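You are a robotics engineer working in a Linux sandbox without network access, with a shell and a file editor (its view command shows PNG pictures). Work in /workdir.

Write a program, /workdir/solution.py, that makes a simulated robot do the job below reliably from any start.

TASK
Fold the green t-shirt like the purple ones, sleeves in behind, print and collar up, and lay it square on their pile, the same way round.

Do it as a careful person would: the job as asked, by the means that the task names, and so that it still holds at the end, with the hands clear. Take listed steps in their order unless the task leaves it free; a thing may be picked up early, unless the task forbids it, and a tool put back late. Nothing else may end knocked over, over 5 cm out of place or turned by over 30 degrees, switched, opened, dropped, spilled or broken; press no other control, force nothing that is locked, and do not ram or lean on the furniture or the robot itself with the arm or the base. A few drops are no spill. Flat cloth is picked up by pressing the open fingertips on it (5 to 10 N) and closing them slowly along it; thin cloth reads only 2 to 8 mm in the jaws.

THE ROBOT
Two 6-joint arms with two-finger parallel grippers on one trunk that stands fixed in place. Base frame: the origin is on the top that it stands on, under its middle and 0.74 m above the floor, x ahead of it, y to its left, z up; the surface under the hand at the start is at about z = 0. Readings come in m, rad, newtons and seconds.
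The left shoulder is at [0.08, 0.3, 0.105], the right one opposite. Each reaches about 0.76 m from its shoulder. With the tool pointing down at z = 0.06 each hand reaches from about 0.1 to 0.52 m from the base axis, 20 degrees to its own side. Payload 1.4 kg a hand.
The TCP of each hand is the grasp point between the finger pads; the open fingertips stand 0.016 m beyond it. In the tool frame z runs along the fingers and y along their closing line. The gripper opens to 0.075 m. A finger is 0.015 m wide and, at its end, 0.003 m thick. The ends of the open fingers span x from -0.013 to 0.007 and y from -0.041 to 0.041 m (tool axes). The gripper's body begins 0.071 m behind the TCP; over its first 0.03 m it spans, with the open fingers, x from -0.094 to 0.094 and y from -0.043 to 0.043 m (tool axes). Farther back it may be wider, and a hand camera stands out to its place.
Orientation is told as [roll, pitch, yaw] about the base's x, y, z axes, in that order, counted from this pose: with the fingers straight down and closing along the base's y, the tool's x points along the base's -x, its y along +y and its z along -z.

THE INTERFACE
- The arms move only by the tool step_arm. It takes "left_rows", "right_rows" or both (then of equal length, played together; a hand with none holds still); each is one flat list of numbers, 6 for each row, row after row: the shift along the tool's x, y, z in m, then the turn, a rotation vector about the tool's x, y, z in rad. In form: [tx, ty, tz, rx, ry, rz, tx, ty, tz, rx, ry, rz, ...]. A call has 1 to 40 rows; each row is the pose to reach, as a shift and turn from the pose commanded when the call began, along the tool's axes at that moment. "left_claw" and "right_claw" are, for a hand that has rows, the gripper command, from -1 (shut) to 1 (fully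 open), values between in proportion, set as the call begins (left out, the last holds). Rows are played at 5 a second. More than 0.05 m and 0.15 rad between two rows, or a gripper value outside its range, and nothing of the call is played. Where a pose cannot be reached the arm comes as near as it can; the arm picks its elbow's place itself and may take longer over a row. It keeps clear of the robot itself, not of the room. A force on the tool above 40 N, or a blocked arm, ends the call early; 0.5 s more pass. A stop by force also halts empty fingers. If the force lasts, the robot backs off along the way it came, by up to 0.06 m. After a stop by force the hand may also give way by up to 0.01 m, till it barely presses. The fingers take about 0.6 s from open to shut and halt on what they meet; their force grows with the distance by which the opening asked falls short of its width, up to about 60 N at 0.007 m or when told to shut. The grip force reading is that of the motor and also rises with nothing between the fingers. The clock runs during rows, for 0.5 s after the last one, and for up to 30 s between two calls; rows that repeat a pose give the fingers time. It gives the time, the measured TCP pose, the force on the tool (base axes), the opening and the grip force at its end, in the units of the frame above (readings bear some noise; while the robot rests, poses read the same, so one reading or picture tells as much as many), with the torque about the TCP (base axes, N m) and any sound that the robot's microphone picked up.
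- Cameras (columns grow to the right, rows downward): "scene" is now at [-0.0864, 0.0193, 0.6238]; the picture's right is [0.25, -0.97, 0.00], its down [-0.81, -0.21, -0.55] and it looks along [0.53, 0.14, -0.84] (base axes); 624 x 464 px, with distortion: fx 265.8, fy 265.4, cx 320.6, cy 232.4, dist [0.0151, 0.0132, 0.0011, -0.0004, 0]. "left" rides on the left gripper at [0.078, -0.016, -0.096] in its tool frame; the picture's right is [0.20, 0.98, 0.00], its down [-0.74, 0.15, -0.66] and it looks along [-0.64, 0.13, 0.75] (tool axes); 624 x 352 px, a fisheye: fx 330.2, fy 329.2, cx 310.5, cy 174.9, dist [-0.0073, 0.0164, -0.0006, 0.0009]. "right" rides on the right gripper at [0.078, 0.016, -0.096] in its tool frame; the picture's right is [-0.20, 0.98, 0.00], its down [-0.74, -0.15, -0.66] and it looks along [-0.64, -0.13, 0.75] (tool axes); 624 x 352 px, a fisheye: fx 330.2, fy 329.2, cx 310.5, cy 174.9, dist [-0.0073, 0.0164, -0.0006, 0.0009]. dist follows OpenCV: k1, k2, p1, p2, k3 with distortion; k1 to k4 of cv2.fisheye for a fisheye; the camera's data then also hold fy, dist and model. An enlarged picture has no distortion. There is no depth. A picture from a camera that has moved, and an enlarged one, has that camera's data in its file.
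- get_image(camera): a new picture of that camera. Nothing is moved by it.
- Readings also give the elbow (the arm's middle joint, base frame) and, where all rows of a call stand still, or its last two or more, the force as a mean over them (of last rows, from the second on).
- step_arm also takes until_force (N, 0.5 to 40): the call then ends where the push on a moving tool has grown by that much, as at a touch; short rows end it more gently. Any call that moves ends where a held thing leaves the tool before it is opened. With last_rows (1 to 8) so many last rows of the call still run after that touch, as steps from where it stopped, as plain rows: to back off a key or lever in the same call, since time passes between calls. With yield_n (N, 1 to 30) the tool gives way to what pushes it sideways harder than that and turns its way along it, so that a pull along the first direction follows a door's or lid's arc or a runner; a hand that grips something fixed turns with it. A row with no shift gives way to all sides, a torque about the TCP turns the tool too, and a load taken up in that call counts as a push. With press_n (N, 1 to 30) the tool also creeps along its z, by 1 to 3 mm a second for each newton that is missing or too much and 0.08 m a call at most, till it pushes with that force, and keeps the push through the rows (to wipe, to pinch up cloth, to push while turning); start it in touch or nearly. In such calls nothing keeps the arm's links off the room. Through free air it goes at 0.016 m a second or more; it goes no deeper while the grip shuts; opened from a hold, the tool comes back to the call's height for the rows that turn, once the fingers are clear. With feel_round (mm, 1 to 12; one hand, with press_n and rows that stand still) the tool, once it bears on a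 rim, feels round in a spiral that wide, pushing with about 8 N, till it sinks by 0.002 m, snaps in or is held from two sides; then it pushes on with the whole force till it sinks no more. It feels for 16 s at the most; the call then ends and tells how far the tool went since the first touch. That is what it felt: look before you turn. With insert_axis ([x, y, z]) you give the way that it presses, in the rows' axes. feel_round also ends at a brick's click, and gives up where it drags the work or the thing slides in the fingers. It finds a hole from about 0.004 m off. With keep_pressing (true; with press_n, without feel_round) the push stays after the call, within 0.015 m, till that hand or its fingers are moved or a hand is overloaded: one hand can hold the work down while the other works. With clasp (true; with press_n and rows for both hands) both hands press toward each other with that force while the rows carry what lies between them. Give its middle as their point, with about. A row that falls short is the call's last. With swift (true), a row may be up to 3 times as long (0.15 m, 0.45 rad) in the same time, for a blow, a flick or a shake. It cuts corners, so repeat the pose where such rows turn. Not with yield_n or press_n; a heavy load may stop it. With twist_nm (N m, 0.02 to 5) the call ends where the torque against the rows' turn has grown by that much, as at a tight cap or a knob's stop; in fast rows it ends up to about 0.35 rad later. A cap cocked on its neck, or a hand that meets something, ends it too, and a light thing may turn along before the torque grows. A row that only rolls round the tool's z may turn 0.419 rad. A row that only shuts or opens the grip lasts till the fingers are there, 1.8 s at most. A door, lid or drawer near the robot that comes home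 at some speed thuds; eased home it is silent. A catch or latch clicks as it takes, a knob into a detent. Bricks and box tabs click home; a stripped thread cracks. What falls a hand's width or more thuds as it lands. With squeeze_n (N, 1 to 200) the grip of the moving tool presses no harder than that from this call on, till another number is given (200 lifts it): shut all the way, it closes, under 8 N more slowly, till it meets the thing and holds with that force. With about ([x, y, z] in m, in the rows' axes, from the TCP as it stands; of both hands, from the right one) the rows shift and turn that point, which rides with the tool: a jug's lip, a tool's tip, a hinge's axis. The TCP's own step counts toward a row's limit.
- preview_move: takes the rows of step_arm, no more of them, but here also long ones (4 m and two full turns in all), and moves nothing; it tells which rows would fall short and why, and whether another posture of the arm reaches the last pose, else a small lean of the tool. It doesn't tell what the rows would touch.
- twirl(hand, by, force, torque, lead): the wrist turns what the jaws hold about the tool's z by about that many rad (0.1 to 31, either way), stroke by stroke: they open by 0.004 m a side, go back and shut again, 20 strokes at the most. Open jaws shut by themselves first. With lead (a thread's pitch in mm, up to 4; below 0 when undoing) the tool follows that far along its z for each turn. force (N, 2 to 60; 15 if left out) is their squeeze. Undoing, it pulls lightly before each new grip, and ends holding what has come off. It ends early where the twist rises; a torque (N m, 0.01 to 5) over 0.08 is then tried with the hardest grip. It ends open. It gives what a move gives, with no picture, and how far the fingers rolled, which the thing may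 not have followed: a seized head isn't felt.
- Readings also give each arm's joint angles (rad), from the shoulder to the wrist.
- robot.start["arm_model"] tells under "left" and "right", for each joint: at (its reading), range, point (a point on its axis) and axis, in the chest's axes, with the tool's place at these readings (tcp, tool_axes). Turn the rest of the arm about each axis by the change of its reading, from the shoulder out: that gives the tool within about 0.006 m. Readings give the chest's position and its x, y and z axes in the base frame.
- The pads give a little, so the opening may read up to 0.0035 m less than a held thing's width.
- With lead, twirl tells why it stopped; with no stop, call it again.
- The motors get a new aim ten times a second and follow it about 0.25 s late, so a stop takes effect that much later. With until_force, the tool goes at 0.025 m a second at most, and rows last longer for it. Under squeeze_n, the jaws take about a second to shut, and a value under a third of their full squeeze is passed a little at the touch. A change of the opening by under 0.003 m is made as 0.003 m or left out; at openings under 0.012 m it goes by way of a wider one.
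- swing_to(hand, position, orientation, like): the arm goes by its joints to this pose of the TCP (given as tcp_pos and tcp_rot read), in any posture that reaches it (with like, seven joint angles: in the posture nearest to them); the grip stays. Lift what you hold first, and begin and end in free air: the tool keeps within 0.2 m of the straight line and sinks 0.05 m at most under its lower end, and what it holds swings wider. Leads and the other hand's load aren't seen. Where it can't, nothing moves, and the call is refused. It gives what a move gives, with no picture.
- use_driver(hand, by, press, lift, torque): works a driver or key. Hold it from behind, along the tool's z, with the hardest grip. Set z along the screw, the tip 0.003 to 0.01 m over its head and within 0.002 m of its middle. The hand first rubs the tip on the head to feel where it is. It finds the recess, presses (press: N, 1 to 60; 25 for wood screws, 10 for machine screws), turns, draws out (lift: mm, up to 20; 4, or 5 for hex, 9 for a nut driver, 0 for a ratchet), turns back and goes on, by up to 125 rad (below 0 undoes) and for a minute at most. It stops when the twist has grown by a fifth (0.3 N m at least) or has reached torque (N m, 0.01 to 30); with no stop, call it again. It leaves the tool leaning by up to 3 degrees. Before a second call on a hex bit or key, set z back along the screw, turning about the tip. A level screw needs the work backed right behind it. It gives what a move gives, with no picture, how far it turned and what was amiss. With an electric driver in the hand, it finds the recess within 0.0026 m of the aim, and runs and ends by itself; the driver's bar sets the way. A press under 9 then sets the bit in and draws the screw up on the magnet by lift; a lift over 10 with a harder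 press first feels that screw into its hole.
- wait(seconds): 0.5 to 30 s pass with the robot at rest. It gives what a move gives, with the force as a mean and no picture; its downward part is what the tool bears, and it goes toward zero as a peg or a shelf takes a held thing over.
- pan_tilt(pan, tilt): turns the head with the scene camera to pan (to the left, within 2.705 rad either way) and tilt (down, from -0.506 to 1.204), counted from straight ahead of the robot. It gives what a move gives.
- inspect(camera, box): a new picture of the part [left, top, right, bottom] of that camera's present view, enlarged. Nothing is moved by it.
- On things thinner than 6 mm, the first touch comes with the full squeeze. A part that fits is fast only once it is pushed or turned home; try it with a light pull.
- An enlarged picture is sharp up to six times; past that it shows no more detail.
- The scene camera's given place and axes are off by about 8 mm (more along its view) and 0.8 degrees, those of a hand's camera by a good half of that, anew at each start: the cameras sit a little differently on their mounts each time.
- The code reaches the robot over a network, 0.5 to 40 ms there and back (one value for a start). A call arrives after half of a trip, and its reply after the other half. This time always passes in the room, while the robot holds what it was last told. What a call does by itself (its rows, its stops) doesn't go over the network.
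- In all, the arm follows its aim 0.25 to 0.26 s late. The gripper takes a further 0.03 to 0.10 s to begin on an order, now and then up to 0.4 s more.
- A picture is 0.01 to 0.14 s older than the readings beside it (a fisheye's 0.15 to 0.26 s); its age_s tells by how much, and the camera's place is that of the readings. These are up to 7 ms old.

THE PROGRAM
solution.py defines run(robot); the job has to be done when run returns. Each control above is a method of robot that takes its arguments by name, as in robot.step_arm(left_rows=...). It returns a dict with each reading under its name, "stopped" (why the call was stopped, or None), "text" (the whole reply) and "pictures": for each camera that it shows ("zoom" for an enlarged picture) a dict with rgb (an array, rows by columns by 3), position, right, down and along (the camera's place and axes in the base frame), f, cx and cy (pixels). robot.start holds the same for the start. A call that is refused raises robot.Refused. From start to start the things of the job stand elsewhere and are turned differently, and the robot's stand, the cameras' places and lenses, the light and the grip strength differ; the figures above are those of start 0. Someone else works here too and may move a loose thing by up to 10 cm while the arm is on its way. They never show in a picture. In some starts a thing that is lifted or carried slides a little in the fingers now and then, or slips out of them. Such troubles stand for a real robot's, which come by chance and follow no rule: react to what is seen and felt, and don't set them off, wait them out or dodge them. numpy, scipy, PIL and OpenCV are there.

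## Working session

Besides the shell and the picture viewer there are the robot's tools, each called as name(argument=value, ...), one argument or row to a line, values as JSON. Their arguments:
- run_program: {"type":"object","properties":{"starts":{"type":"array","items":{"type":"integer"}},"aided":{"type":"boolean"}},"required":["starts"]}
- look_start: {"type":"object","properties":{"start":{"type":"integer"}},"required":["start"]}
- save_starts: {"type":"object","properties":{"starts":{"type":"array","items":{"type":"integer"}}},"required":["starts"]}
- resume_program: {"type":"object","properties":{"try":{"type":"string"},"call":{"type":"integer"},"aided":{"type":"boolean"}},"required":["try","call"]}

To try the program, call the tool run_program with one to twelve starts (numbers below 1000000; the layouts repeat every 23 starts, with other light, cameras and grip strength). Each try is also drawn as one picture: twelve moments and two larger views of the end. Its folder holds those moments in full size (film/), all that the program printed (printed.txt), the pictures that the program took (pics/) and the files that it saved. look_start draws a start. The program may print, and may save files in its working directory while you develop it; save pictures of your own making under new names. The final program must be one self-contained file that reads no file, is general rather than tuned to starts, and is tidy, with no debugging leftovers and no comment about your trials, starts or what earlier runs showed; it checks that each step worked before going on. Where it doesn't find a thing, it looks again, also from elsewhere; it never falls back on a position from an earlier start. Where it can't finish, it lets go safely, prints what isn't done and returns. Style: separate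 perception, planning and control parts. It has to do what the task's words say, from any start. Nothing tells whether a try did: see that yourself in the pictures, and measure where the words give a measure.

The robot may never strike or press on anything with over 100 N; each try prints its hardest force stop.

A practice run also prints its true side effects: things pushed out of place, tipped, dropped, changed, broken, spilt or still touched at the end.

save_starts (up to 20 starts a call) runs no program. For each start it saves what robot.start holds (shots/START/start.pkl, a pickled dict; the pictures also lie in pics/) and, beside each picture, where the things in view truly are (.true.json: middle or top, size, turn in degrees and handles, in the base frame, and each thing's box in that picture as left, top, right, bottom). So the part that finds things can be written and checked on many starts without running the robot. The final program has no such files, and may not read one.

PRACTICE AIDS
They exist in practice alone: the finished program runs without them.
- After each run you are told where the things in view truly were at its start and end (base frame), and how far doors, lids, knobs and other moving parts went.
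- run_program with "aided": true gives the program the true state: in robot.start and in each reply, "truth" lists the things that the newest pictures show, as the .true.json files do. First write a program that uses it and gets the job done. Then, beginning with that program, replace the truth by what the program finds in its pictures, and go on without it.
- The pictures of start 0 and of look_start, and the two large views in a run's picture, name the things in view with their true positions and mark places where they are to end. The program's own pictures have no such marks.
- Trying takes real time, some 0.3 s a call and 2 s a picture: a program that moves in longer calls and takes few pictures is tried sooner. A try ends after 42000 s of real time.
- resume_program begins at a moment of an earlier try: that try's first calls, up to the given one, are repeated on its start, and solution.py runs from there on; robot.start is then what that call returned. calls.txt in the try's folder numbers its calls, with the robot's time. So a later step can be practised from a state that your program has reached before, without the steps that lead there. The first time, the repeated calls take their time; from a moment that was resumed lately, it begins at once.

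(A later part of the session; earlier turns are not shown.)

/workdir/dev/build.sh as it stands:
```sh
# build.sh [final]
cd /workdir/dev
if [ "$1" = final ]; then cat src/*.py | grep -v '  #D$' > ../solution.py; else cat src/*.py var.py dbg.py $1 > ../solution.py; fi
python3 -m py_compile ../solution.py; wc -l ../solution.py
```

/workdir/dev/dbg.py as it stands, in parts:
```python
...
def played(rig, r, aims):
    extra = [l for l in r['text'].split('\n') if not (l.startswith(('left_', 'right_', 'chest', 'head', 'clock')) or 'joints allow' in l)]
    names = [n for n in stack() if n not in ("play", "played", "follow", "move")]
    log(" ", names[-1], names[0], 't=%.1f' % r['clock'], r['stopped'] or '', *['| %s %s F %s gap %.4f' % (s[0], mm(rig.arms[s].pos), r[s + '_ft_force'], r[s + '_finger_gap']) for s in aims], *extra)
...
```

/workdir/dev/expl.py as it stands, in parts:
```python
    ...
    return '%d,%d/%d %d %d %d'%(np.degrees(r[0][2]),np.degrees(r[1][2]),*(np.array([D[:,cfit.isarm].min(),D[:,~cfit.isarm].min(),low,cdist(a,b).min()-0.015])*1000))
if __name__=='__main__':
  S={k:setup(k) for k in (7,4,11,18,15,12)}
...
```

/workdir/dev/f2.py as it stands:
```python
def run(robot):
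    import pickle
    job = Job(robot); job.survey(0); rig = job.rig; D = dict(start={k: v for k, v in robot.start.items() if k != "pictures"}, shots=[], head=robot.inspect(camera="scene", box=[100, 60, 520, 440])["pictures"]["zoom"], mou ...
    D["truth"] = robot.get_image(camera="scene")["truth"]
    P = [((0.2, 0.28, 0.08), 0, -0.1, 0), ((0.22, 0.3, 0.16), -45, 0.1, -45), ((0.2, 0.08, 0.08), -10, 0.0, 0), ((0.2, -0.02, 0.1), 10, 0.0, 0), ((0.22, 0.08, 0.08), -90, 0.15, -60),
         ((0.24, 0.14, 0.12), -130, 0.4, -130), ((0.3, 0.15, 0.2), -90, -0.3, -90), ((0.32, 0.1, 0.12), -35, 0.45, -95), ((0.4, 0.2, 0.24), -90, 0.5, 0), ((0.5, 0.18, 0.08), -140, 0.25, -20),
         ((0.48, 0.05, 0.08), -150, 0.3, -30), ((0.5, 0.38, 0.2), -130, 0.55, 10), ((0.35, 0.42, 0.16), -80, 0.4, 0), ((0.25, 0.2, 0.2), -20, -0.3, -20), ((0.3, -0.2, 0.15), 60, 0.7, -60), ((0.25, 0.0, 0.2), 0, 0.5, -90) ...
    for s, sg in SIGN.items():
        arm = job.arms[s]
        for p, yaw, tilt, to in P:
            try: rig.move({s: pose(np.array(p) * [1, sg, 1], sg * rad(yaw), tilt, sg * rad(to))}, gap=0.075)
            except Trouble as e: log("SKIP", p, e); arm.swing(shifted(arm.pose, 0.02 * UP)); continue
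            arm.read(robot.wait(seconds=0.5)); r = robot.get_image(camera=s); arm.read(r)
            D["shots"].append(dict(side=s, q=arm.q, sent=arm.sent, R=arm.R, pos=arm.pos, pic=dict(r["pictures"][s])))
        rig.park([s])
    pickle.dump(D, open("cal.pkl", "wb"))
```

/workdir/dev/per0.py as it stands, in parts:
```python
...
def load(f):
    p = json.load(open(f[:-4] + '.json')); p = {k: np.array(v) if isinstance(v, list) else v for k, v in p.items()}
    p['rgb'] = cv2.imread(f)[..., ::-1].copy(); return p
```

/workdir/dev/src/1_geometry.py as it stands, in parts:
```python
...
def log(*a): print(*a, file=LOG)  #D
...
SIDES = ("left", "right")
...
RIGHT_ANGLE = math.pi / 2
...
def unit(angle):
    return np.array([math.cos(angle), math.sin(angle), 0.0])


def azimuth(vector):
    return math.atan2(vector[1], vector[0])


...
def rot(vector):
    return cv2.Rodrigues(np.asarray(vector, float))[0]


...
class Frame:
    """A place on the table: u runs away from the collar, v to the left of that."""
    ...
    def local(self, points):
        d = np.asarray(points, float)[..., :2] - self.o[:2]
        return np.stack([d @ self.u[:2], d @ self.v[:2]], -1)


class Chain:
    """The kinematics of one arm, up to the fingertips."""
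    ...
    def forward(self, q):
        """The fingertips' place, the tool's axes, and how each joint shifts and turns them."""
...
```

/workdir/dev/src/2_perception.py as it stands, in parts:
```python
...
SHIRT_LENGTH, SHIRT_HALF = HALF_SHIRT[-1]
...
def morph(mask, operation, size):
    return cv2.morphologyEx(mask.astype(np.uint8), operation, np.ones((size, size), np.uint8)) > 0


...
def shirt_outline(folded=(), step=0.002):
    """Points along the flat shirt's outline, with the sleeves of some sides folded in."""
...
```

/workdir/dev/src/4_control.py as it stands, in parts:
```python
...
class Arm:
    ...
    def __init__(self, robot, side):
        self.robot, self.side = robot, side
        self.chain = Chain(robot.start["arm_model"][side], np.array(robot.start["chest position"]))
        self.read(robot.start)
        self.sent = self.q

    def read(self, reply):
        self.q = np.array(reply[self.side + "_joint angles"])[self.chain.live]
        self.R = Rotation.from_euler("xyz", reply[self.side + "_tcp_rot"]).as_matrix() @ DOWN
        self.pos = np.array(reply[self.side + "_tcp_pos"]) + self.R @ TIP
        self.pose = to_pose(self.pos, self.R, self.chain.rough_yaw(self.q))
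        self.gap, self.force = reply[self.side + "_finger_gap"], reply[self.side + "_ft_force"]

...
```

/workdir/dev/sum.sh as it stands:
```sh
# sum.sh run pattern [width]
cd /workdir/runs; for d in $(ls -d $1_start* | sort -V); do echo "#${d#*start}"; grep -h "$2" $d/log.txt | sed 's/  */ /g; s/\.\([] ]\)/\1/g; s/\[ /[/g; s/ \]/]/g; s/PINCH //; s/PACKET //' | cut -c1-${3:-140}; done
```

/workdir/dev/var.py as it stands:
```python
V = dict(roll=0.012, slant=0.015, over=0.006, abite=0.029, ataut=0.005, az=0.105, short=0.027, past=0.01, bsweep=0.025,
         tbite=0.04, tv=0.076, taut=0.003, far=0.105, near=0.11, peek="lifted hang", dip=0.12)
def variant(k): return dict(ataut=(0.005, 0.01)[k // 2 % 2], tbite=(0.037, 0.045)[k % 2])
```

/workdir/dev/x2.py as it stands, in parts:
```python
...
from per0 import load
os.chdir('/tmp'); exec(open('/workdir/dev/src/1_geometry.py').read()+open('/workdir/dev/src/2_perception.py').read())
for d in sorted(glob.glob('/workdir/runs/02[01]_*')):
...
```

```bash
cd /workdir/dev/src; cat 5_job*; cd ..; cat two.sh pv.py tv.py lg.sh
```

```text
# --------------------------------------------------------------------------------------------------------- job

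class Job:
    """The steps of the job. Each looks first, does what is still to do, and raises Trouble if that didn't work."""

    def __init__(self, robot):
        self.robot, self.rig = robot, Rig(robot)
        self.arms = self.rig.arms
        self.hands = {s: HandCamera(robot, arm) for s, arm in self.arms.items()}
        self.head = self.shirt = self.pile = None
        self.folded = []

    def steps(self):
        sides = SIDES[::-1]
        return [("find the shirts", self.survey),
                *((f"fold the {s} sleeve in", partial(self.fold_sleeve, s)) for s in sides),
                *((f"fold the {s} side in", partial(self.fold_side, s)) for s in sides),
                ("fold the shirt in half", self.fold_in_half),
                ("turn it like the pile", self.turn_round),
                ("lay it on the pile", self.lay_on_pile),
                ("square it on the pile", self.check_result)]

    def survey(self, attempt):
        self.rig.park()
        shots = {s: [] for s in SIDES}
        for gap in (0.06, 0.02):
            self.rig.play({s: [arm.sent] * 4 for s, arm in self.arms.items()}, gap=gap)
            for s, camera in self.hands.items():
                shots[s].append(camera.fingers())
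        for s, camera in self.hands.items():
            camera.learn_mount(shots[s])
        self.head = HeadCamera(self.robot, pan=(0.1, -0.35, 0.55, 0.1)[attempt])
        outline = self.green_outline()
        frame, scale, share = fit_shirt(outline)
        if share < 0.5:
            raise Trouble("the green shirt doesn't lie flat and in full view")
        self.head.learn_shirt(outline, frame, scale)
        self.see_pile()

    def green_outline(self):
        view = self.head.view()
        return view.outline(view.masks["green"])

    def see_pile(self):
        self.pile = self.head.box("purple", 0.008, 0.03)

    def see_packet(self, base=0.0):
        return self.head.box("green", base + 0.004, base + 0.016)

    def see_strip(self):
        view = self.head.view(0.005)
        self.shirt = fit_strip(view.outline(view.masks["green"]), self.shirt)
        log("STRIP", where(), widths(self.shirt))  #D
        return view, self.shirt

    def pinch(self, grasps, force, stages=1, doubt=0.012, replan=None):
        """Pinch corners, guided by the hands' cameras; what these find, within a doubt, corrects the head's camera."""
        seen, landing = {s: g.corner for s, g in grasps.items()}, dict(grasps)
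        self.rig.approach({s: g.at() for s, g in grasps.items()}, max(g.span for g in grasps.values()))
        for tolerance in (0.005, 0.007, 0.012):
            self.rig.land({s: g.at() for s, g in landing.items()}, force)
            for s, g in landing.items():
                g.corner = g.find(self.hands[s].view(g.thickness), g.corner)
                log("TIP", where(), s, mm((g.corner - seen[s])[:2]), mm(Frame(g.at(), azimuth(g.direction)).local(self.arms[s].pos)))  #D
            landing = {s: g for s, g in landing.items() if g.miss(self.arms[s].pos) > tolerance}
            if not landing:
                for s, g in grasps.items():
                    self.head.learn_point(seen[s], g.corner, doubt)
                return self.rig.shut(grasps, force, stages)
            self.rig.move({s: np.r_[self.arms[s].pos + (0.016 + 2 * g.thickness) * UP, g.turn] for s, g in landing.items()})
            if replan and any(g.miss(self.arms[s].pos) > 0.01 for s, g in landing.items()):
                replan()
        raise Trouble("the fingers don't get to the corner")

    def between_hands(self, frame):
        """The middle between the hands in a frame, and half their distance."""
        left, right = (self.arms[s].pos for s in SIDES)
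        return *frame.local((left + right) / 2), np.linalg.norm(left - right) / 2

    def fold_sleeve(self, side, attempt):
        sign, arm, view = SIGN[side], self.arms[side], self.head.view()
        self.shirt = shirt = fit_shirt(view.outline(view.masks["green"]), self.folded)[0]
        log("SHIRT", mm(shirt.o), "%.1f" % math.degrees(shirt.yaw))  #D
        find, bite = partial(TopView.tip, toward=shirt.yaw + sign * rad(104)), 0.026 + 0.006 * attempt
        grasp = Grasp(find, find(view, shirt.at(0.1, sign * 0.22), radius=0.12), 0.004 * shirt.u - sign * bite * shirt.v,
                      shirt.yaw + sign * RIGHT_ANGLE, 0.035 + 0.003 * attempt, 0.002)
        plan = partial(orient, arm, grasp, shirt.yaw, -0.1, self.pile)
        self.pinch({side: plan()}, 7.0, doubt=0.004 + 0.01 * attempt, replan=plan)
        flap = SLEEVE_END - bite - FOLD_LINE - V["roll"]
        end = arm.pos - sign * 2 * flap * shirt.v - V["slant"] * shirt.u + (0.014 if self.folded else 0.008) * UP
        self.rig.follow({side: arch(arm.pose, pose(end, shirt.yaw), flap)})
        self.rig.release({side: -sign * 0.025 * shirt.v})
        self.rig.park([side])
        if Shape(self.green_outline(), shirt).side(0.12, sign) > FOLD_LINE + 0.04:
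            raise Trouble("the sleeve still lies outside")
        self.folded.append(side)
        self.see_pile()

    def fold_side(self, side, attempt):
        sign, arm = SIGN[side], self.arms[side]
        view, strip = self.see_strip()
        find = partial(TopView.tip, toward=strip.yaw + sign * rad(70))
        tip = find(view, strip.at(SHIRT_LENGTH - 0.044, sign * 0.14), radius=0.1)
        u, out = strip.local(tip) * [1, sign]
        log("HEM", side, mm([u, out]))  #D
        if out < FOLD_LINE + 0.014 or u > SHIRT_LENGTH - 0.009:
            return
        bite = 0.03 + 0.006 * attempt
        grasp = Grasp(find, tip, -0.002 * strip.u - sign * bite * strip.v, strip.yaw + sign * RIGHT_ANGLE,
                      0.036 + 0.003 * attempt, CLOTH)
        plan = partial(orient, arm, grasp, strip.yaw, 0.2, self.pile)
        self.pinch({side: plan()}, 7.0, replan=plan)
        flap = SHIRT_HALF - bite - FOLD_LINE
        end = strip.at(SHIRT_LENGTH - 0.024, sign * (FOLD_LINE - flap - V["over"]), arm.pos[2] + 0.006)
        self.rig.follow({side: arch(arm.pose, pose(end, strip.yaw, 0.3, strip.yaw), flap)})
        self.rig.release({side: -sign * 0.03 * strip.v})
        self.rig.park([side])
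        if Shape(self.green_outline(), strip).side(SHIRT_LENGTH - 0.06, sign) > FOLD_LINE + 0.035:
            raise Trouble("the hem's corner still lies outside")

    def fold_in_half(self, attempt):
        view, strip = self.see_strip()
        grasps, twist = {}, rad(145)
        if strip.end(0, 1) < SHIRT_LENGTH - 0.05:
            raise NotDone("the shirt no longer lies stretched out")
        self.rig.move(mirrored(strip, 0.13, 0.17, 0.1, rad(110), 0.5, rad(110)), speed=0.2)
        for s, sign in SIGN.items():
            out = strip.yaw + sign * (3 * RIGHT_ANGLE - twist)
            find = partial(TopView.tip, toward=out)
            grasp = Grasp(find, find(view, strip.at(0.01, sign * FOLD_LINE)), -(V["abite"] + 0.003 * attempt) * unit(out),
                          out, 0.046, 0.006)
            grasps[s] = orient(self.arms[s], grasp, strip.yaw - sign * twist, 0.56, self.pile, margin=0.004)
        self.pinch(grasps, 6.0, stages=2, doubt=0.02)
        held, v, half = self.between_hands(strip)
        log("SPAN", mm([held, v, half]))  #D
        half, twist, high = half + V["ataut"], rad(35), V["az"]
        peel = ((0.04, 0.035, rad(135), 0.56, rad(140)), (0.075, 0.07, rad(100), 0.52, rad(125)),
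                (0.13, high, rad(65), 0.45, rad(115)), (0.25, high, twist, 0.45, rad(95)))
        self.rig.move(*(mirrored(strip.moved(0, v), half, *key) for key in peel), speed=0.12)
        self.rig.check_held(SIDES)
        green = strip.local(self.head.view().green)
        ends = sorted(green[np.abs(green[:, 1] - k) < 0.005, 0].max(initial=0) for k in np.linspace(-0.08, 0.08, 9))
        length = np.clip(ends[-3], SHIRT_LENGTH - 0.02, SHIRT_LENGTH + 0.02)
        hem, end = strip.moved(length, v / 2 + strip.middle(SHIRT_LENGTH - 0.04)), -V["short"]
        log("ENDS", mm(ends))  #D
        lay = ((-0.13, high, twist, 0.45, 1.2), (end - 0.02, 0.07, twist, 0.5, 0.9),
               (end + V["past"], 0.045, twist, 0.5, 0.8), (end, 0.024, twist, 0.5, 0.8))
        self.rig.move(*(mirrored(hem, half, *key) for key in lay), speed=0.15)
        log("LAID", mm(self.between_hands(hem)))  #D
        self.rig.release({s: V["bsweep"] * unit(hem.yaw + sign * (RIGHT_ANGLE - twist)) for s, sign in SIGN.items()})
        self.rig.park()
        if self.see_packet().length > SHIRT_LENGTH / 2 + 0.05:
            raise NotDone("the collar didn't come to lie on the hem")

    def turn_round(self, attempt):
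        place = np.array([0.33, min(0.0, self.pile.o[1] - 0.33), 0.0])
        for _ in range(5):
            packet = self.see_packet()
            angle = wrap(-packet.yaw - RIGHT_ANGLE) + RIGHT_ANGLE
            if abs(angle) < rad(10) and np.linalg.norm(packet.o - place) < 0.04:
                return
            angle = angle / math.ceil(abs(angle) / rad(110)) * 1.02
            diagonal = wrap(4 * (packet.yaw + angle / 2 - rad(45))) / 4 + RIGHT_ANGLE - angle / 2
            self.rig.slide({s: pose(packet.o + sign * 0.1 * unit(diagonal), diagonal - RIGHT_ANGLE, -sign * 0.15, diagonal)
                            for s, sign in SIGN.items()}, packet.o, place, angle)
            self.rig.park()
        raise NotDone("the folded shirt doesn't follow the fingers")

    def lay_on_pile(self, attempt):
        self.see_pile()
        packet = self.see_packet()
        top_short = np.clip(packet.logo[0] - PRINT_TO_NECK + packet.length / 2 - 0.014, 0.0, 0.015)
        bite, pitch, view = V["tbite"] + top_short + 0.004 * attempt, V["dip"], self.head.view(0.006)
        for s in SIDES[::-1]:
            sign = SIGN[s]
            find = partial(TopView.corner, yaw=packet.yaw, sign=sign)
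            corner = find(view, packet.at(-packet.length / 2, sign * packet.width / 2))
            inward = max(0.022, sign * packet.local(corner)[1] - V["tv"])
            grasp = Grasp(find, corner, bite * packet.u - sign * inward * packet.v, packet.yaw + math.pi, bite + 0.012, 0.005)
            grasp.turn = pitched(packet, s, corner, pitch, 0.15)[3:]
            self.pinch({s: grasp}, 7.0, stages=3, doubt=0.03)
            if s == "right":
                self.rig.move({s: pitched(packet, s, self.arms[s].pos + 0.012 * UP, pitch, 0.6)})
        load = Load(self.arms["right"].chain, packet, *self.between_hands(packet))
        log("SPAN", mm(self.between_hands(packet)))  #D
        upright, leaning = ((pitch, 0.25), (pitch, 0.5)), ((0.6, 0.25), (0.6, 0.55))
        self.rig.move(load.hands(packet, load.u + 0.01, 0.06, *upright), speed=0.12)
        peek(self, "lifted")  #D
        green = packet.local(self.head.view().green)
        lifted = [green[np.abs(green[:, 1] - v) < 0.012, 0].min(initial=0.0) + packet.length / 2 for v in (0.085, -0.085)]
        log("LIFTED", mm(lifted))  #D
        if min(lifted) < 0.025:
            self.rig.move(load.hands(packet, load.u - 0.01, 0.022, *upright), speed=0.1)
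            self.rig.release({s: -0.035 * packet.u for s in SIDES})
            raise Trouble("the hem stayed on the table")
        top = PILE_TOP + load.length + 0.04
        self.rig.move(load.hands(packet, load.u + 0.07, 0.15, *upright),
                      load.hands(packet, load.u + 0.17, top, *leaning), speed=0.15)
        self.robot.wait(seconds=1.0)
        peek(self, "hang")  #D
        self.rig.check_held(SIDES)
        load.slant = np.clip(self.head.slant(packet.moved(load.u + 0.185, 0), top), -0.15, 0.15)
        self.rig.move(load.hands(packet, load.u + 0.17, top, *leaning), speed=0.05)  #D
        log("SLANT", mm(load.slant), mm(self.head.slant(packet.moved(load.u + 0.185, 0), top)))  #D
        self.drape(load)

    def drape(self, load):
        """Set the hanging fold down at the pile's far edge, and draw the held end to the near edge."""
        pile, high, low = self.pile, PILE_TOP + load.length, PILE_TOP + 0.022
        far, near, twist = V["far"], V["near"] - load.length, rad(70)
        steep, flat = ((1.2, 0.3), (1.2, 0.85)), ((0.5, 0.12, twist), (0.85, 0.85))
        key = partial(load.hands, pile)
        self.rig.move(key(-0.03, high + 0.04, *steep), key(far, high + 0.025, *steep), speed=0.15)
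        self.rig.move(key(far, high - 0.025, *steep), speed=0.1)
        self.rig.move(key((far + near) / 2, (high + low) / 2 + 0.02, (1.0, 0.2, twist), (1.1, 0.85)),
                      key(near + 0.008, low + 0.03, *flat), key(near, low, *flat), speed=0.12)
        peek(self, "draped")  #D
        left, right = (np.r_[self.arms[s].pos[:2], low] for s in SIDES)

        def swept(share, height):
            return {"left": pitched(pile, "left", left - 0.04 * share * pile.u + height * UP, 0.5 - 0.3 * share, 0.12, twist),
                    "right": pitched(pile, "right", right - share * (0.035 * pile.u + 0.02 * pile.v) + height * UP,
                                     0.85 - 0.3 * share, 0.85)}

        self.rig.move(swept(0.1, 0.0), gap=0.024, squeeze_n=200)
        self.rig.move(swept(1.0, 0.0), swept(1.2, 0.03), swept(1.0, 0.08), speed=0.12)
        self.rig.move({"right": pose([0.35, -0.05, 0.16], 1.0, 0.5, 0.7)})

    def check_result(self, attempt):
        self.rig.move({"left": pose([0.22, 0.58, 0.18], 0.3, 0.25, 1.0), "right": PARK["right"]})
        packet = self.see_packet(PILE_TOP)
        off = np.abs(self.pile.local(packet.corners()) - self.pile.local(self.pile.corners())).max()
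        log("RESULT", mm(self.pile.local(packet.o)), "%.1f" % math.degrees(packet.yaw - self.pile.yaw), mm(packet.size), "off", mm(off), "out", mm(packet.sticks_out))  #D
        if off > 0.025 or np.abs(packet.size - self.pile.size).max() > 0.025 or packet.sticks_out > 0.015:
            raise NotDone(f"its corners lie up to {off * 100:.1f} cm off the pile's, "
                          f"and cloth sticks out by {packet.sticks_out * 100:.1f} cm")


def perform(job, step, tries=4):
    """Do a step, again after trouble; gives None, or why it couldn't be done."""
    for attempt in range(tries):
        try:
            return step(attempt)
        except (Trouble, NotDone, job.robot.Refused) as failure:
            log("FAIL", attempt, repr(failure))  #D
            job.rig.withdraw()
            if isinstance(failure, NotDone) or attempt == tries - 1:
                return failure


def run(robot):
    job = Job(robot)
    steps = job.steps()
    for k, (_, step) in enumerate(steps):
        failure = perform(job, step)
        if failure:
            print(f"Not done: {'; '.join(name for name, _ in steps[k:])} ({failure}).")
            return
    print("The green shirt lies folded on the pile.")
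# two.sh run cols : turned and placed
python3 tv.py $2 0.012 0.17,0.49,-0.16,0.15 0.85 $1:turn_round; cp ../pics/m.png /tmp/a.png; python3 pv.py $2 $1; python3 -c "
import cv2,numpy as np
a,c=[cv2.imread(f) for f in('/tmp/a.png','/workdir/pics/m.png')]
cv2.imwrite('/workdir/pics/m.png',np.vstack([a,cv2.resize(c,(a.shape[1],c.shape[0]))]))"
"""placed views in the true pile's frame with its outline: pv.py cols run[/starts] [px]"""
import sys,glob,re,math
from per0 import *
cols=int(sys.argv[1]); r,_,sts=sys.argv[2].partition('/'); W=int(sys.argv[3]) if len(sys.argv)>3 else 264; ims=[]
ds=sorted(glob.glob('/workdir/runs/%s_*'%r),key=lambda d:(len(d),d))
if sts: ds=[x for s in sts.split(',') for x in ds if x.split('start')[-1]==s]
for d in ds:
    fs=sorted(glob.glob(d+'/pics/*zoom.png')); T=open(d+'/log.txt').read(); l=[l for l in T.split('\n') if l.startswith('LOOK')][-1]
    P=eval(l.split('purple')[1])
    if P: c=np.mean([p[0] for p in P],0)/1000; a=math.radians(np.mean([p[1] for p in P]))
    else: m=re.findall(r'BOX purple (\[.*?\]) yaw (\S+)',T)[-1]; c=np.array(eval(m[0]))/1000; a=math.radians(float(m[1]))
    pic=load(fs[-1]); k=0.30/W; u,v=np.meshgrid(np.arange(.165,-.165,-k),np.arange(W)*-k+.15,indexing='ij')
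    e=re.findall(r'EYE (.*)',T)
    if e:
        e=np.array(eval(e[-1])); pic['position']=pic['position']+e[:3]
        for x in('right','down','along'): pic[x]=cv2.Rodrigues(e[3:])[0]@pic[x]
    X=np.dstack([c[0]+u*math.cos(a)-v*math.sin(a),c[1]+u*math.sin(a)+v*math.cos(a),0*u+.06])-pic['position']
    z=X@pic['along']; im=cv2.remap(np.asarray(pic['rgb'],np.uint8),(pic['cx']+pic['f']*(X@pic['right'])/z).astype('f4'),(pic['cy']+pic['f']*(X@pic['down'])/z).astype('f4'),1)[...,::-1].copy()
    im=np.clip(im+0.8*(im.astype(float)-cv2.GaussianBlur(im,(0,0),5)),0,255).astype(np.uint8)
    for su in(1,-1):
        for sv in(1,-1): cv2.drawMarker(im,(int((.15+sv*.1075)/k),int((.165+su*.122)/k)),(0,0,255),0,9,1)
    t=d.split('start')[-1]; cv2.putText(im,t,(4,14),0,0.45,(0,0,0),3); cv2.putText(im,t,(4,14),0,0.45,(0,255,255),1); ims.append(im)
while len(ims)%cols: ims.append(np.zeros_like(ims[0]))
cv2.imwrite('/workdir/pics/m.png',np.vstack([np.hstack(ims[i:i+cols]) for i in range(0,len(ims),cols)]))
"""top views: tv.py cols z x0,x1,y0,y1 scale run/starts:tag,tag (last picture with that LOOK tag; tag#n for the nth)"""
import sys,glob,os
from per0 import *
cols=int(sys.argv[1]); z=float(sys.argv[2]); x0,x1,y0,y1=map(float,sys.argv[3].split(',')); res=0.001/float(sys.argv[4]); ims=[]
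for a in sys.argv[5:]:
    run,_,sel=a.partition(':'); r,_,sts=run.partition('/')
    ds=sorted(glob.glob('/workdir/runs/%s_*'%r),key=lambda d:(len(d),d))
    if sts: ds=[x for s in sts.split(',') for x in ds if x.split('start')[-1]==s]
    for d in ds:
        fs=sorted(glob.glob(d+'/pics/*zoom.png')); tags=[l[5:].split(' own')[0].strip() for l in open(d+'/log.txt') if l.startswith('LOOK')]
        for x in sel.split(','):
            x,_,n=x.partition('#'); m=[f for f,t in zip(fs,tags) if t==x]
            try: f=m[int(n or -1)]
            except IndexError: continue
            im=top(load(f),z,x1,x0,y1,y0,res)[...,::-1].copy()
            im=np.clip(im+1.0*(im.astype(float)-cv2.GaussianBlur(im,(0,0),5)),0,255).astype(np.uint8)
            for gx in np.arange(-1,1,0.1):
                for gy in np.arange(-1,1,0.1): cv2.circle(im,(int((y1-gy)/res),int((x1-gx)/res)),1,(255,255,255),-1)
            t=d.split('start')[-1]+' '+x
            cv2.putText(im,t,(4,14),0,0.45,(0,0,0),3); cv2.putText(im,t,(4,14),0,0.45,(0,255,255),1); ims.append(im)
while len(ims)%cols: ims.append(np.zeros_like(ims[0]))
cv2.imwrite('/workdir/pics/m.png',np.vstack([np.hstack(ims[i:i+cols]) for i in range(0,len(ims),cols)]))
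# compact logs: lg.sh run pattern
bash sum.sh $1 "$2" ${3:-70} | sed 's/fold_sleeve/s/; s/fold_side/h/; s/fold_in_half/A/; s/lay_on_pile/T/; s/left/l/; s/right/r/; s/, / /g; s/Trouble//; s/^TIP //; s/0\.00/./g' | tr -d "'{}()" | tr '\n' ' ' | sed 's/#/\n#/g'; echo
```

```bash
cd /workdir/dev; sed -i 's/names = \[n for n in stack() if n not in ("play", "played", "follow", "move")\]/names = [n for n in stack() if n not in ("play", "played", "follow", "move")] or ["-"]/' dbg.py
python3 - <<'E'
s=open('f2.py').read()
s=s.replace("def run(robot):","def run(robot):\n    try: collect(robot)\n    except Exception as e: log(traceback.format_exc()); print('ERR', repr(e)[:120])\ndef collect(robot):")
open('f2.py','w').write(s)
E
bash build.sh f2.py
```

```text
1074 ../solution.py
```

run_program(
  starts=[27],
  aided=true,
)

```text
start 27: the program ran to its end; ended at 9 s after 16 calls; force stops 0; side effects: none; picture: runs/028_start27/film.png
truly, at the start (base frame, m): green t-shirt middle [0.305, -0.035, 0.002], its own corners (two of the hem, then the upper outer ends) [[0.567, 0.145, 0.002], [0.563, -0.219, 0.003], [0.176, -0.308, 0.003], [0.181, 0.241, 0.003]], the middle of its top edge [0.081, -0.033, 0.002], 100% lying open; folded purple t-shirt middle [0.379, 0.356, 0.031], turned 83.0 degrees; folded purple t-shirt middle [0.372, 0.35, 0.01], turned 80.0 degrees
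truly, at the end (base frame, m): green t-shirt middle [0.305, -0.035, 0.002], its own corners (two of the hem, then the upper outer ends) [[0.567, 0.145, 0.002], [0.563, -0.219, 0.003], [0.176, -0.308, 0.003], [0.181, 0.241, 0.003]], the middle of its top edge [0.081, -0.033, 0.002], 100% lying open; folded purple t-shirt middle [0.379, 0.356, 0.031], turned 83.0 degrees; folded purple t-shirt middle [0.372, 0.35, 0.01], turned 80.0 degrees
ERR KeyError('left_joint angles')
```

```bash
cd /workdir/dev; sed -i 's/r = robot.get_image(camera=s); arm.read(r)/r = robot.get_image(camera=s)/' f2.py; bash build.sh f2.py
```

```text
1074 ../solution.py
```

run_program(
  starts=[27],
  aided=true,
)

```text
start 27: the program ran to its end; ended at 116 s after 111 calls; force stops 0; side effects: none; picture: runs/029_start27/film.png
truly, at the start (base frame, m): green t-shirt middle [0.305, -0.035, 0.002], its own corners (two of the hem, then the upper outer ends) [[0.567, 0.145, 0.002], [0.563, -0.219, 0.003], [0.176, -0.308, 0.003], [0.181, 0.241, 0.003]], the middle of its top edge [0.081, -0.033, 0.002], 100% lying open; folded purple t-shirt middle [0.379, 0.356, 0.031], turned 83.0 degrees; folded purple t-shirt middle [0.372, 0.35, 0.01], turned 80.0 degrees
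truly, at the end (base frame, m): green t-shirt middle [0.305, -0.035, 0.002], its own corners (two of the hem, then the upper outer ends) [[0.567, 0.145, 0.002], [0.563, -0.219, 0.003], [0.176, -0.308, 0.003], [0.181, 0.241, 0.003]], the middle of its top edge [0.081, -0.033, 0.002], 100% lying open; folded purple t-shirt middle [0.379, 0.356, 0.031], turned 83.0 degrees; folded purple t-shirt middle [0.372, 0.35, 0.01], turned 80.0 degrees
```

run_program(
  starts=[28,31,32,35],
  aided=true,
)

```text
start 28: the program ran to its end; ended at 117 s after 111 calls; force stops 0; side effects: none; picture: runs/030_start28/film.png
truly, at the start (base frame, m): green t-shirt middle [0.325, 0.017, 0.002], its own corners (two of the hem, then the upper outer ends) [[0.585, 0.199, 0.002], [0.584, -0.166, 0.003], [0.197, -0.257, 0.003], [0.198, 0.292, 0.003]], the middle of its top edge [0.101, 0.018, 0.002], 100% lying open; folded purple t-shirt middle [0.461, 0.394, 0.031], turned 88.0 degrees; folded purple t-shirt middle [0.455, 0.388, 0.01], turned 86.0 degrees
truly, at the end (base frame, m): green t-shirt middle [0.325, 0.017, 0.002], its own corners (two of the hem, then the upper outer ends) [[0.585, 0.199, 0.002], [0.584, -0.166, 0.003], [0.197, -0.257, 0.003], [0.198, 0.292, 0.003]], the middle of its top edge [0.101, 0.018, 0.002], 100% lying open; folded purple t-shirt middle [0.461, 0.394, 0.031], turned 88.0 degrees; folded purple t-shirt middle [0.455, 0.388, 0.01], turned 86.0 degrees

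start 31: the program ran to its end; ended at 120 s after 111 calls; force stops 0; side effects: none; picture: runs/030_start31/film.png
truly, at the start (base frame, m): green t-shirt middle [0.315, 0.022, 0.002], its own corners (two of the hem, then the upper outer ends) [[0.59, 0.179, 0.002], [0.556, -0.184, 0.003], [0.162, -0.239, 0.003], [0.214, 0.307, 0.003]], the middle of its top edge [0.092, 0.043, 0.002], 100% lying open; folded purple t-shirt middle [0.396, 0.414, 0.031], turned 90.0 degrees; folded purple t-shirt middle [0.391, 0.408, 0.01], turned 87.0 degrees
truly, at the end (base frame, m): green t-shirt middle [0.315, 0.022, 0.002], its own corners (two of the hem, then the upper outer ends) [[0.59, 0.179, 0.002], [0.556, -0.184, 0.003], [0.162, -0.239, 0.003], [0.214, 0.307, 0.003]], the middle of its top edge [0.092, 0.043, 0.002], 100% lying open; folded purple t-shirt middle [0.396, 0.414, 0.031], turned 90.0 degrees; folded purple t-shirt middle [0.391, 0.408, 0.01], turned 87.0 degrees

start 32: the program ran to its end; ended at 117 s after 111 calls; force stops 0; side effects: none; picture: runs/030_start32/film.png
truly, at the start (base frame, m): green t-shirt middle [0.317, 0.012, 0.002], its own corners (two of the hem, then the upper outer ends) [[0.586, 0.18, 0.002], [0.567, -0.184, 0.003], [0.176, -0.255, 0.003], [0.205, 0.293, 0.003]], the middle of its top edge [0.094, 0.024, 0.002], 100% lying open; folded purple t-shirt middle [0.444, 0.38, 0.031], turned 89.0 degrees; folded purple t-shirt middle [0.439, 0.374, 0.01], turned 87.0 degrees
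truly, at the end (base frame, m): green t-shirt middle [0.317, 0.012, 0.002], its own corners (two of the hem, then the upper outer ends) [[0.586, 0.18, 0.002], [0.567, -0.184, 0.003], [0.176, -0.255, 0.003], [0.205, 0.293, 0.003]], the middle of its top edge [0.094, 0.024, 0.002], 100% lying open; folded purple t-shirt middle [0.444, 0.38, 0.031], turned 89.0 degrees; folded purple t-shirt middle [0.439, 0.374, 0.01], turned 87.0 degrees

start 35: the program ran to its end; ended at 117 s after 111 calls; force stops 0; side effects: none; picture: runs/030_start35/film.png
truly, at the start (base frame, m): green t-shirt middle [0.311, -0.006, 0.002], its own corners (two of the hem, then the upper outer ends) [[0.564, 0.186, 0.002], [0.577, -0.179, 0.003], [0.193, -0.284, 0.003], [0.174, 0.265, 0.003]], the middle of its top edge [0.087, -0.013, 0.002], 100% lying open; folded purple t-shirt middle [0.402, 0.392, 0.031], turned 112.0 degrees; folded purple t-shirt middle [0.399, 0.384, 0.01], turned 109.0 degrees
truly, at the end (base frame, m): green t-shirt middle [0.311, -0.006, 0.002], its own corners (two of the hem, then the upper outer ends) [[0.564, 0.186, 0.002], [0.577, -0.179, 0.003], [0.193, -0.284, 0.003], [0.174, 0.265, 0.003]], the middle of its top edge [0.087, -0.013, 0.002], 100% lying open; folded purple t-shirt middle [0.402, 0.392, 0.031], turned 112.0 degrees; folded purple t-shirt middle [0.399, 0.384, 0.01], turned 109.0 degrees
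```

```bash
cd /workdir/dev; grep SKIP ../runs/029*/log.txt ../runs/030*/log.txt | cut -c1-200; python3 - <<'E'
import pickle,cv2,numpy as np
D=pickle.load(open('../runs/029_start27/cal.pkl','rb'))
ims=[cv2.resize(np.asarray(s['pic']['rgb'],np.uint8)[...,::-1],(312,176)) for s in D['shots'][:16]]
cv2.imwrite('../pics/m.png',np.vstack([np.hstack(ims[i:i+4]) for i in range(0,16,4)]))
print({k:v for k,v in D['shots'][0]['pic'].items() if k!='rgb'}); print(D['start']['arm_model']['left']); print(D['truth'][0])
E
```

```text
{'position': array([0.131 , 0.2631, 0.1997]), 'right': array([-0.2012,  0.9794,  0.0154]), 'down': array([0.7959, 0.1544, 0.5854]), 'along': array([ 0.571 ,  0.13  , -0.8106]), 'f': 330.2, 'cx': 310.5, 'cy': 174.9, 'fy': 329.2, 'dist': array([-0.0073,  0.0164, -0.0006,  0.0009]), 'model': 'fisheye', 'age_s': 0.185}
{'at': [0.01257, 0.43406, 0.0, 1.3247, 1.38457, 1.5509, 0.01745], 'range': [[-2.58309, 3.01942], [-1.53589, 2.05949], [0.0, 0.0], [0.03491, 3.05433], [-1.53589, 1.53589], [0.03491, 3.10669], [-2.05949, 2.05949]], 'point': [[0.06, 0.3, -0.0409], [0.08, 0.2997, 0.0], [0.08, 0.2997, 0.0], [0.191, 0.2983, 0.2396], [0.4429, 0.2952, 0.2527], [0.4823, 0.2947, 0.1787], [0.4427, 0.2945, 0.1434]], 'axis': [[0.0, 0.0, -1.0], [0.0125, 0.9999, 0.0], [0.0, 0.0, 0.0], [0.0125, 0.9999, 0.0], [0.0125, 0.9999, 0.0], [0.9999, -0.0125, -0.0017], [0.0019, 0.0199, 0.9998]], 'slides': [False, False, False, False, False, False, False], 'tcp': [0.3984, 0.2917, 0.0125], 'tool_axes': [[-1.0, -0.0049, 0.002], [-0.0049, 0.9998, -0.0199], [-0.0019, -0.0199, -0.9998]]}
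{'name': 'green t-shirt', 'centre': [0.305, -0.035, 0.002], 'corners': [[0.563, -0.219, 0.003], [0.567, 0.145, 0.002], [0.181, 0.241, 0.003], [0.176, -0.308, 0.003]], 'top_z': 0.007, 'own_corners': [[0.567, 0.145, 0.002], [0.563, -0.219, 0.003], [0.176, -0.308, 0.003], [0.181, 0.241, 0.003]], 'lies_open': 1.0, 'neck': [0.081, -0.033, 0.002]}
```

View /workdir/pics/m.png

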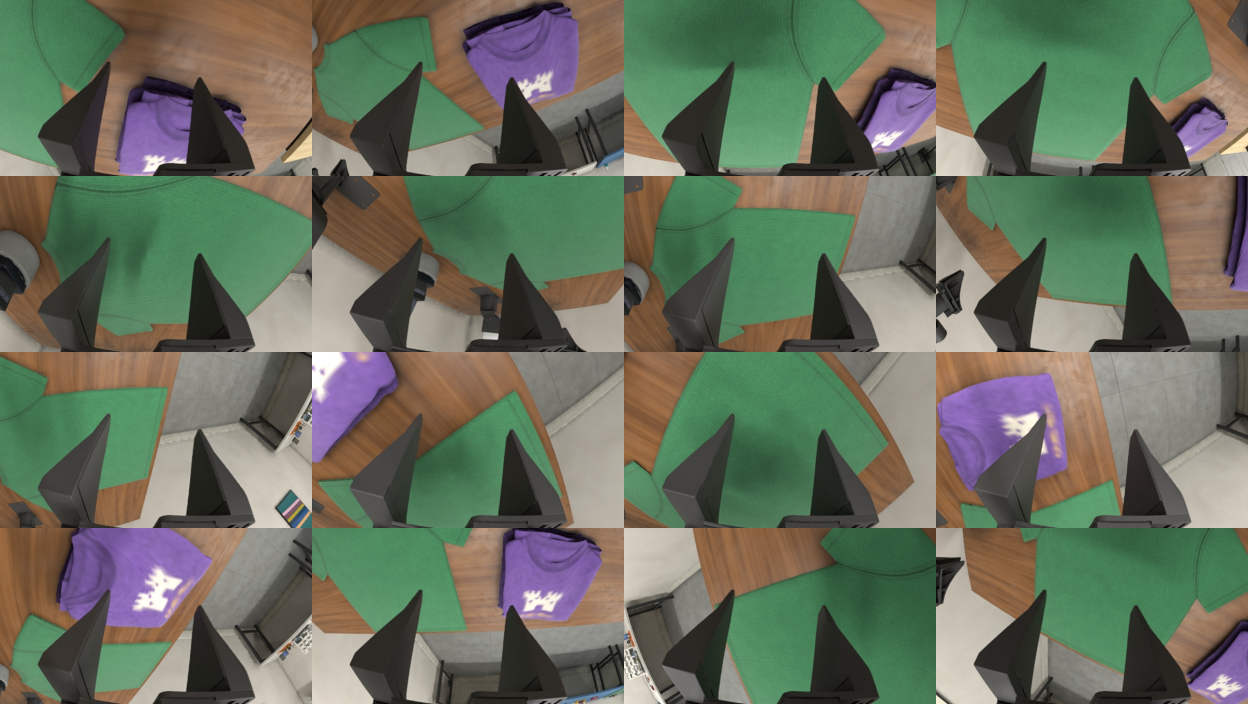

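```bash
cd /workdir/dev; cat > cal.py <<'E'
import pickle,glob,sys,os
os.chdir('/tmp')
exec(open('/workdir/dev/src/1_geometry.py').read()); exec(open('/workdir/dev/src/2_perception.py').read())
np.set_printoptions(linewidth=200,suppress=True,precision=1)
def edge_rays(pic):
    rgb=cv2.GaussianBlur(np.asarray(pic['rgb'],np.float32),(0,0),0.8); r,g,b=np.moveaxis(rgb,-1,0)/(rgb.sum(2)+15)
    green=morph((g-r>0.07)&(g-b>0.03),cv2.MORPH_OPEN,3)
    lum=rgb.sum(2); dark=morph((lum<0.75*np.median(lum[green]))&~green,cv2.MORPH_OPEN,5) if green.any() else green
    bad=morph(dark,cv2.MORPH_DILATE,15); bad[:3]=bad[-3:]=True; bad[:,:3]=bad[:,-3:]=True
    cs=[c[:,0] for c in cv2.findContours(green.astype(np.uint8),cv2.RETR_EXTERNAL,cv2.CHAIN_APPROX_NONE)[0] if len(c)>80]
    if not cs: return np.zeros((0,3))
    px=np.vstack(cs); px=px[~bad[px[:,1],px[:,0]]][::8].astype(float)
    x,y=(px[:,0]-pic['cx'])/pic['f'],(px[:,1]-pic['cy'])/pic['fy']; td=np.hypot(x,y)+1e-9; t=td.copy()
    for _ in range(6): t=td/(1+sum(k*t**(2*i+2) for i,k in enumerate(pic['dist'])))
    return np.c_[x/td*np.sin(t),y/td*np.sin(t),np.cos(t)]
OUT=shirt_outline(step=0.0005); TREE=cKDTree(OUT); TAN=np.roll(OUT,-1,0)-OUT; NRM=np.c_[TAN[:,1],-TAN[:,0]]; NRM/=np.linalg.norm(NRM,axis=1)[:,None]
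def load(f):
    D=pickle.load(open(f,'rb')); t=D['truth'][0]; c=np.array(t['own_corners']); hem=(c[0]+c[1])/2; neck=np.array(t['neck'])
    yaw=(azimuth(c[3]-c[2])-RIGHT_ANGLE+azimuth(hem-neck))/2; D['frame']=Frame(hem-SHIRT_LENGTH*unit(yaw),yaw)
    D['chain']={s:Chain(D['start']['arm_model'][s],np.array(D['start']['chest position'])) for s in SIDES}
    for S in D['shots']:
        p=S['pic']; S['rays']=edge_rays(p); S['C']=np.c_[p['right'],p['down'],p['along']]
        S['fk']=D['chain'][S['side']].forward(S['q'])
    return D
def campose(S,dq,m):
    _,_,sh,tu=S['fk']; dR=rot(dq@tu); tip=S['pos']+dq@sh
    return tip+dR@(S['pic']['position']-S['pos']+S['R']@m[:3]), dR@S['C']@rot(m[3:]), dq@sh
def resid(S,pos,C,frame):
    d=S['rays']@C.T; k=(0.003-pos[2])/np.minimum(d[:,2],-0.05); uv=frame.local(pos+d*k[:,None]); i=TREE.query(uv)[1]
    n=NRM[i]; e=((uv-OUT[i])*n).sum(1); e=np.sign(e)*np.linalg.norm(uv-OUT[i],axis=1)
    nw=n[:,:1]*frame.u+n[:,1:]*frame.v
    sig=np.hypot(0.001,0.003*k*np.hypot(1,(nw*d).sum(1)/np.minimum(d[:,2],-0.05)))
    return e/sig
def fit(D,s,feat,prior,shots=None):
    SS=[S for S in D['shots'] if S['side']==s]; SS=[SS[i] for i in shots] if shots else SS
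    def f(x,c):
        r=np.concatenate([resid(S,*campose(S,feat(S)@x[6:],x[:6])[:2],D['frame']) for S in SS if len(S['rays'])])
        return np.r_[0.3*np.sign(r)*c*np.sqrt(np.log1p((r/c)**2)),x/P]
    P=np.r_[[0.005]*3,[0.008]*3,prior]; x=np.zeros(len(P))
    for c in (20,5,1.5): x=least_squares(f,x,args=(c,),x_scale=P,max_nfev=15).x
    med=[np.median(np.abs(resid(S,*campose(S,feat(S)@x[6:],x[:6])[:2],D['frame']))) if len(S['rays']) else 0 for S in D['shots'] if S['side']==s]
    return x,np.array(med)
FILES=sorted(glob.glob('/workdir/runs/0[23][90]_*/cal.pkl'))
if __name__=='__main__':
  for f in FILES:
    D=load(f)
    for s in SIDES:
        x,med=fit(D,s,lambda S:np.eye(6),[0.04]*6)
        print(f[-10:-8],s[0],'mount',x[:6]*1000,'dq',x[6:]*1000,'\n    med',med,'tipmount',D['mount'][s]*1000)
E
time python3 cal.py
```

```text
27 l mount [ 3.2  4.7  0.5  5.  -2.8 -1.6] dq [ -8.8  22.2 -28.4  56.5  18.1 -33.6] 
    med [0.8 0.8 0.7 2.1 2.  1.9 0.5 2.2 0.8 0.7 0.9 3.7 1.5 0.7 1.2 1.1] tipmount [3.9 1.7 3. ]
27 r mount [  6.8   5.7  -5.7 -13.3  -3.3  -7.3] dq [  6.3 -28.   48.7 -73.2 -20.3 -33.5] 
    med [2.2 1.3 0.7 0.6 1.5 3.6 0.8 0.7 0.5 2.5 1.6 0.9 1.1 1.7 1.2 1.2] tipmount [1.8 2.8 2.1]
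28 l mount [ 14.   -1.7  -7.  -12.    2.5   2.4] dq [  4.8 -33.1  47.  -70.9 -24.6   4.7] 
    med [2.5 1.9 0.7 1.  1.7 2.8 0.9 0.7 0.8 1.8 3.9 1.7 1.9 2.6 1.  1.2] tipmount [4.2 0.4 3.6]
28 r mount [ 0.3 -5.9 -3.7  4.1  6.4  9.2] dq [-30.3  50.6 -67.6 119.8  -5.6  23.7] 
    med [7.5 1.2 1.1 2.2 6.2 3.3 1.6 2.1 1.5 1.4 1.9 2.9 1.7 1.4 2.3 1.3] tipmount [2.2 1.7 2.2]
31 l mount [ -4.2   2.6  -2.3 -14.9  -3.   -6.9] dq [-15.   25.2 -27.1  60.5   9.8  75.6] 
    med [0.5 0.9 0.8 1.4 4.6 1.  1.1 1.3 0.8 0.9 1.  2.8 1.6 0.8 2.6 1.5] tipmount [-2.8 -2.7 -1.9]
31 r mount [ -5.3  -0.5  -2.6 -10.4   8.7   6.8] dq [-12.9  10.9 -17.6  37.6  -3.7 -12. ] 
    med [1.6 0.7 0.8 1.5 2.4 1.8 0.9 1.4 0.6 0.6 1.  1.8 1.2 0.6 1.1 0.8] tipmount [-4.6  4.2 -3.2]
32 l mount [  1.    1.5  -8.7 -22.2   8.5   6.9] dq [  32.5  -46.5   79.  -132.6   16.7   -6.8] 
    med [8.4 2.  1.1 0.9 2.9 4.8 0.9 0.8 1.1 6.  5.3 3.4 4.5 3.3 2.1 0.9] tipmount [-3.6  6.4 -4.2]
32 r mount [ 9.7  3.2 -6.  -7.6  4.1  1.4] dq [ 11.4  -8.2  15.9 -24.7  23.1 -31.7] 
    med [1.7 0.5 0.3 0.8 0.7 1.5 0.4 0.5 0.4 1.1 0.7 0.3 0.4 0.9 0.6 1. ] tipmount [3.7 1.6 3.4]
35 l mount [-2.5  7.  -4.1 -2.4 -2.  -2.7] dq [-29.8  34.5 -42.4 105.2 -30.8 -34.3] 
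    med [1.5 1.2 1.9 3.1 2.9 0.6 1.2 3.8 0.9 0.8 1.5 3.1 1.2 1.2 3.6 1.2] tipmount [-1.8 -1.4 -1.3]
35 r mount [-2.9 -1.3  5.2 -3.2 -1.3 -0.5] dq [-15.9  14.9 -25.2  56.2  -1.1   8. ] 
    med [0.5 0.8 0.8 1.7 2.3 1.7 1.  1.2 0.5 0.4 0.8 1.8 1.1 0.7 1.2 1.2] tipmount [1.5 3.7 1.9]
real	0m11.817s
user	0m21.226s
sys	0m0.327s
```

```bash
cd /workdir/dev; cat > cal2.py <<'E'
from cal import *
def cam(S,dp,dr,m):
    dR=rot(dr); return S['pos']+dp+dR@(S['pic']['position']-S['pos']+S['R']@m[:3]), dR@S['C']@rot(m[3:])
def fit(D,s,model,prior,shots=None):
    AL=[S for S in D['shots'] if S['side']==s]; SS=[AL[i] for i in shots] if shots else AL
    def f(x,c):
        r=np.concatenate([resid(S,*cam(S,*model(S,x[6:]),x[:6]),D['frame']) for S in SS if len(S['rays'])])
        return np.r_[0.3*np.sign(r)*c*np.sqrt(np.log1p((r/c)**2)),x/P]
    P=np.r_[[0.005]*3,[0.008]*3,prior]; x=np.zeros(len(P))
    for c in (20,5,1.5): x=least_squares(f,x,args=(c,),x_scale=P,max_nfev=15).x
    return x,np.array([np.median(np.abs(resid(S,*cam(S,*model(S,x[6:]),x[:6]),D['frame']))) if len(S['rays']) else 0 for S in AL])
def null(S,x):
    J=S['fk'][2].T; return x-np.linalg.pinv(J)@J@x
M={'joint':(lambda S,x:(x@S['fk'][2],x@S['fk'][3]),[0.04]*6),
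   'split':(lambda S,x:(x[:6]@S['fk'][2],x[6:]@S['fk'][3]),[0.04]*12),
   'null':(lambda S,x:((null(S,x[6:])+x[:6])@S['fk'][2],(null(S,x[6:])+x[:6])@S['fk'][3]),[0.01]*6+[0.06]*6),
   'tool':(lambda S,x:(x[:6]@S['fk'][2],x[:6]@S['fk'][3]+S['R']@x[6:]),[0.04]*9),
   'base':(lambda S,x:(x[:6]@S['fk'][2]+x[9:],x[:6]@S['fk'][3]+x[6:9]),[0.04]*9+[0.01]*3),
   'lin':(lambda S,x:((x[:6]+x[6:]*(S['q']-[0,.43,1.3,1.4,1.55,0]))@S['fk'][2],(x[:6]+x[6:]*(S['q']-[0,.43,1.3,1.4,1.55,0]))@S['fk'][3]),[0.04]*12),
   }
if __name__=='__main__':
  for f in FILES[1:4:2]:
    D=load(f)
    for s in SIDES:
      for k,(m,p) in M.items():
        x,med=fit(D,s,m,p)
        print(f[-10:-8],s[0],k,'%.2f'%med.mean(),(x[:6]*1000).round().astype(int),(x[6:]*1000).round().astype(int))
E
time python3 cal2.py
```

```text
28 l joint 1.69 [ 14  -2  -7 -12   2   2] [  5 -33  47 -71 -25   5]
28 l split 1.28 [ 12  -3  -7 -11   0   1] [ 32 -11  20 -30  36  13 -22 -21 -21 -21 -26 -16]
28 l null 1.28 [11  0 -3 -6 -2 -1] [ 11 -13   3 -10  -6  -1  -2 -14  42 -74 -20   3]
28 l tool 1.67 [13 -1 -8  0  0  0] [  5 -32  46 -71 -25   6  -7 -15   1]
28 l base 0.78 [ 8  1 -3 -4 -1 -3] [  2   4 -14 -50 -15   7   0  -2  -2 -15   6   1]
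28 l lin 1.00 [ 8  0  1 -1 -1 -2] [ -9 -50  39 -43 -17   7  27  32   2  -6 -10   4]
28 r joint 2.48 [ 0 -6 -4  4  6  9] [-30  51 -68 120  -6  24]
28 r split 2.05 [ 1 -6  0 -1  7 10] [-53  23 -36  82 -42 -13  -1  34  34  34  -2  42]
28 r null 2.30 [ 3 -4 -8 -2  4 11] [-32  14   8  32 -14   8   5 -45 -76 116  15  16]
28 r tool 2.45 [ 1 -5 -4 -3 -3  0] [-31  50 -65 117  -6   4 -19   7  18]
28 r base 0.82 [ 6  1 -6 -8  6  7] [  1   2  -4 105  -8  37   1  -3   0  24  -4  -5]
28 r lin 1.59 [ 4 -5  2 -2  5  7] [-10  42 -71 121  -3  22 -27 -30 -21 -30  -6 -12]
32 l joint 3.03 [  1   1  -9 -22   8   7] [  33  -47   79 -133   17   -7]
32 l split 1.70 [ -3   0  -6 -17   2   4] [ 72 -25  38 -63 104  -1 -10 -37 -37 -37  17 -34]
32 l null 2.21 [ -3   5   2 -11   1   5] [  32  -21    1  -23   22   -7    9  -64   40 -103   -7   -3]
32 l tool 2.97 [ 0  2 -9 -6  2  1] [  31  -45   75 -128   14   -3  -18  -19    4]
32 l base 0.77 [ -8   5   0 -11   3   2] [  24    2   -1 -102   39  -16   -9    3   11  -24    5    3]
32 l lin 1.62 [-7  4  3 -8  3  2] [ 18 -79  76 -97  27  -3  28  36  -1  -4 -13  10]
32 r joint 0.73 [10  3 -6 -8  4  1] [ 11  -8  16 -25  23 -32]
32 r split 0.69 [ 9  2 -6 -7  4  1] [ 16  -5  10 -17  34   4   7  -6  -6  -6  21 -36]
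32 r null 0.67 [ 8  2 -4 -4  3 -2] [ 10  -8   5  -8  23  -5   2 -27 -12 -15  -4 -28]
32 r tool 0.75 [ 9  3 -6  1  1  0] [ 11  -8  16 -24  23 -14  -2 -10 -19]
32 r base 0.74 [ 9  3 -6 -6  5  2] [ 13  -4   5 -16  23 -29   2  -4   1  -1  -2  -1]
32 r lin 0.71 [ 9  3 -1 -5  4  2] [ 13 -15   5 -10  23 -33  -2   2  -7 -16 -10  -1]
real	0m32.557s
user	1m3.213s
sys	0m0.161s
```

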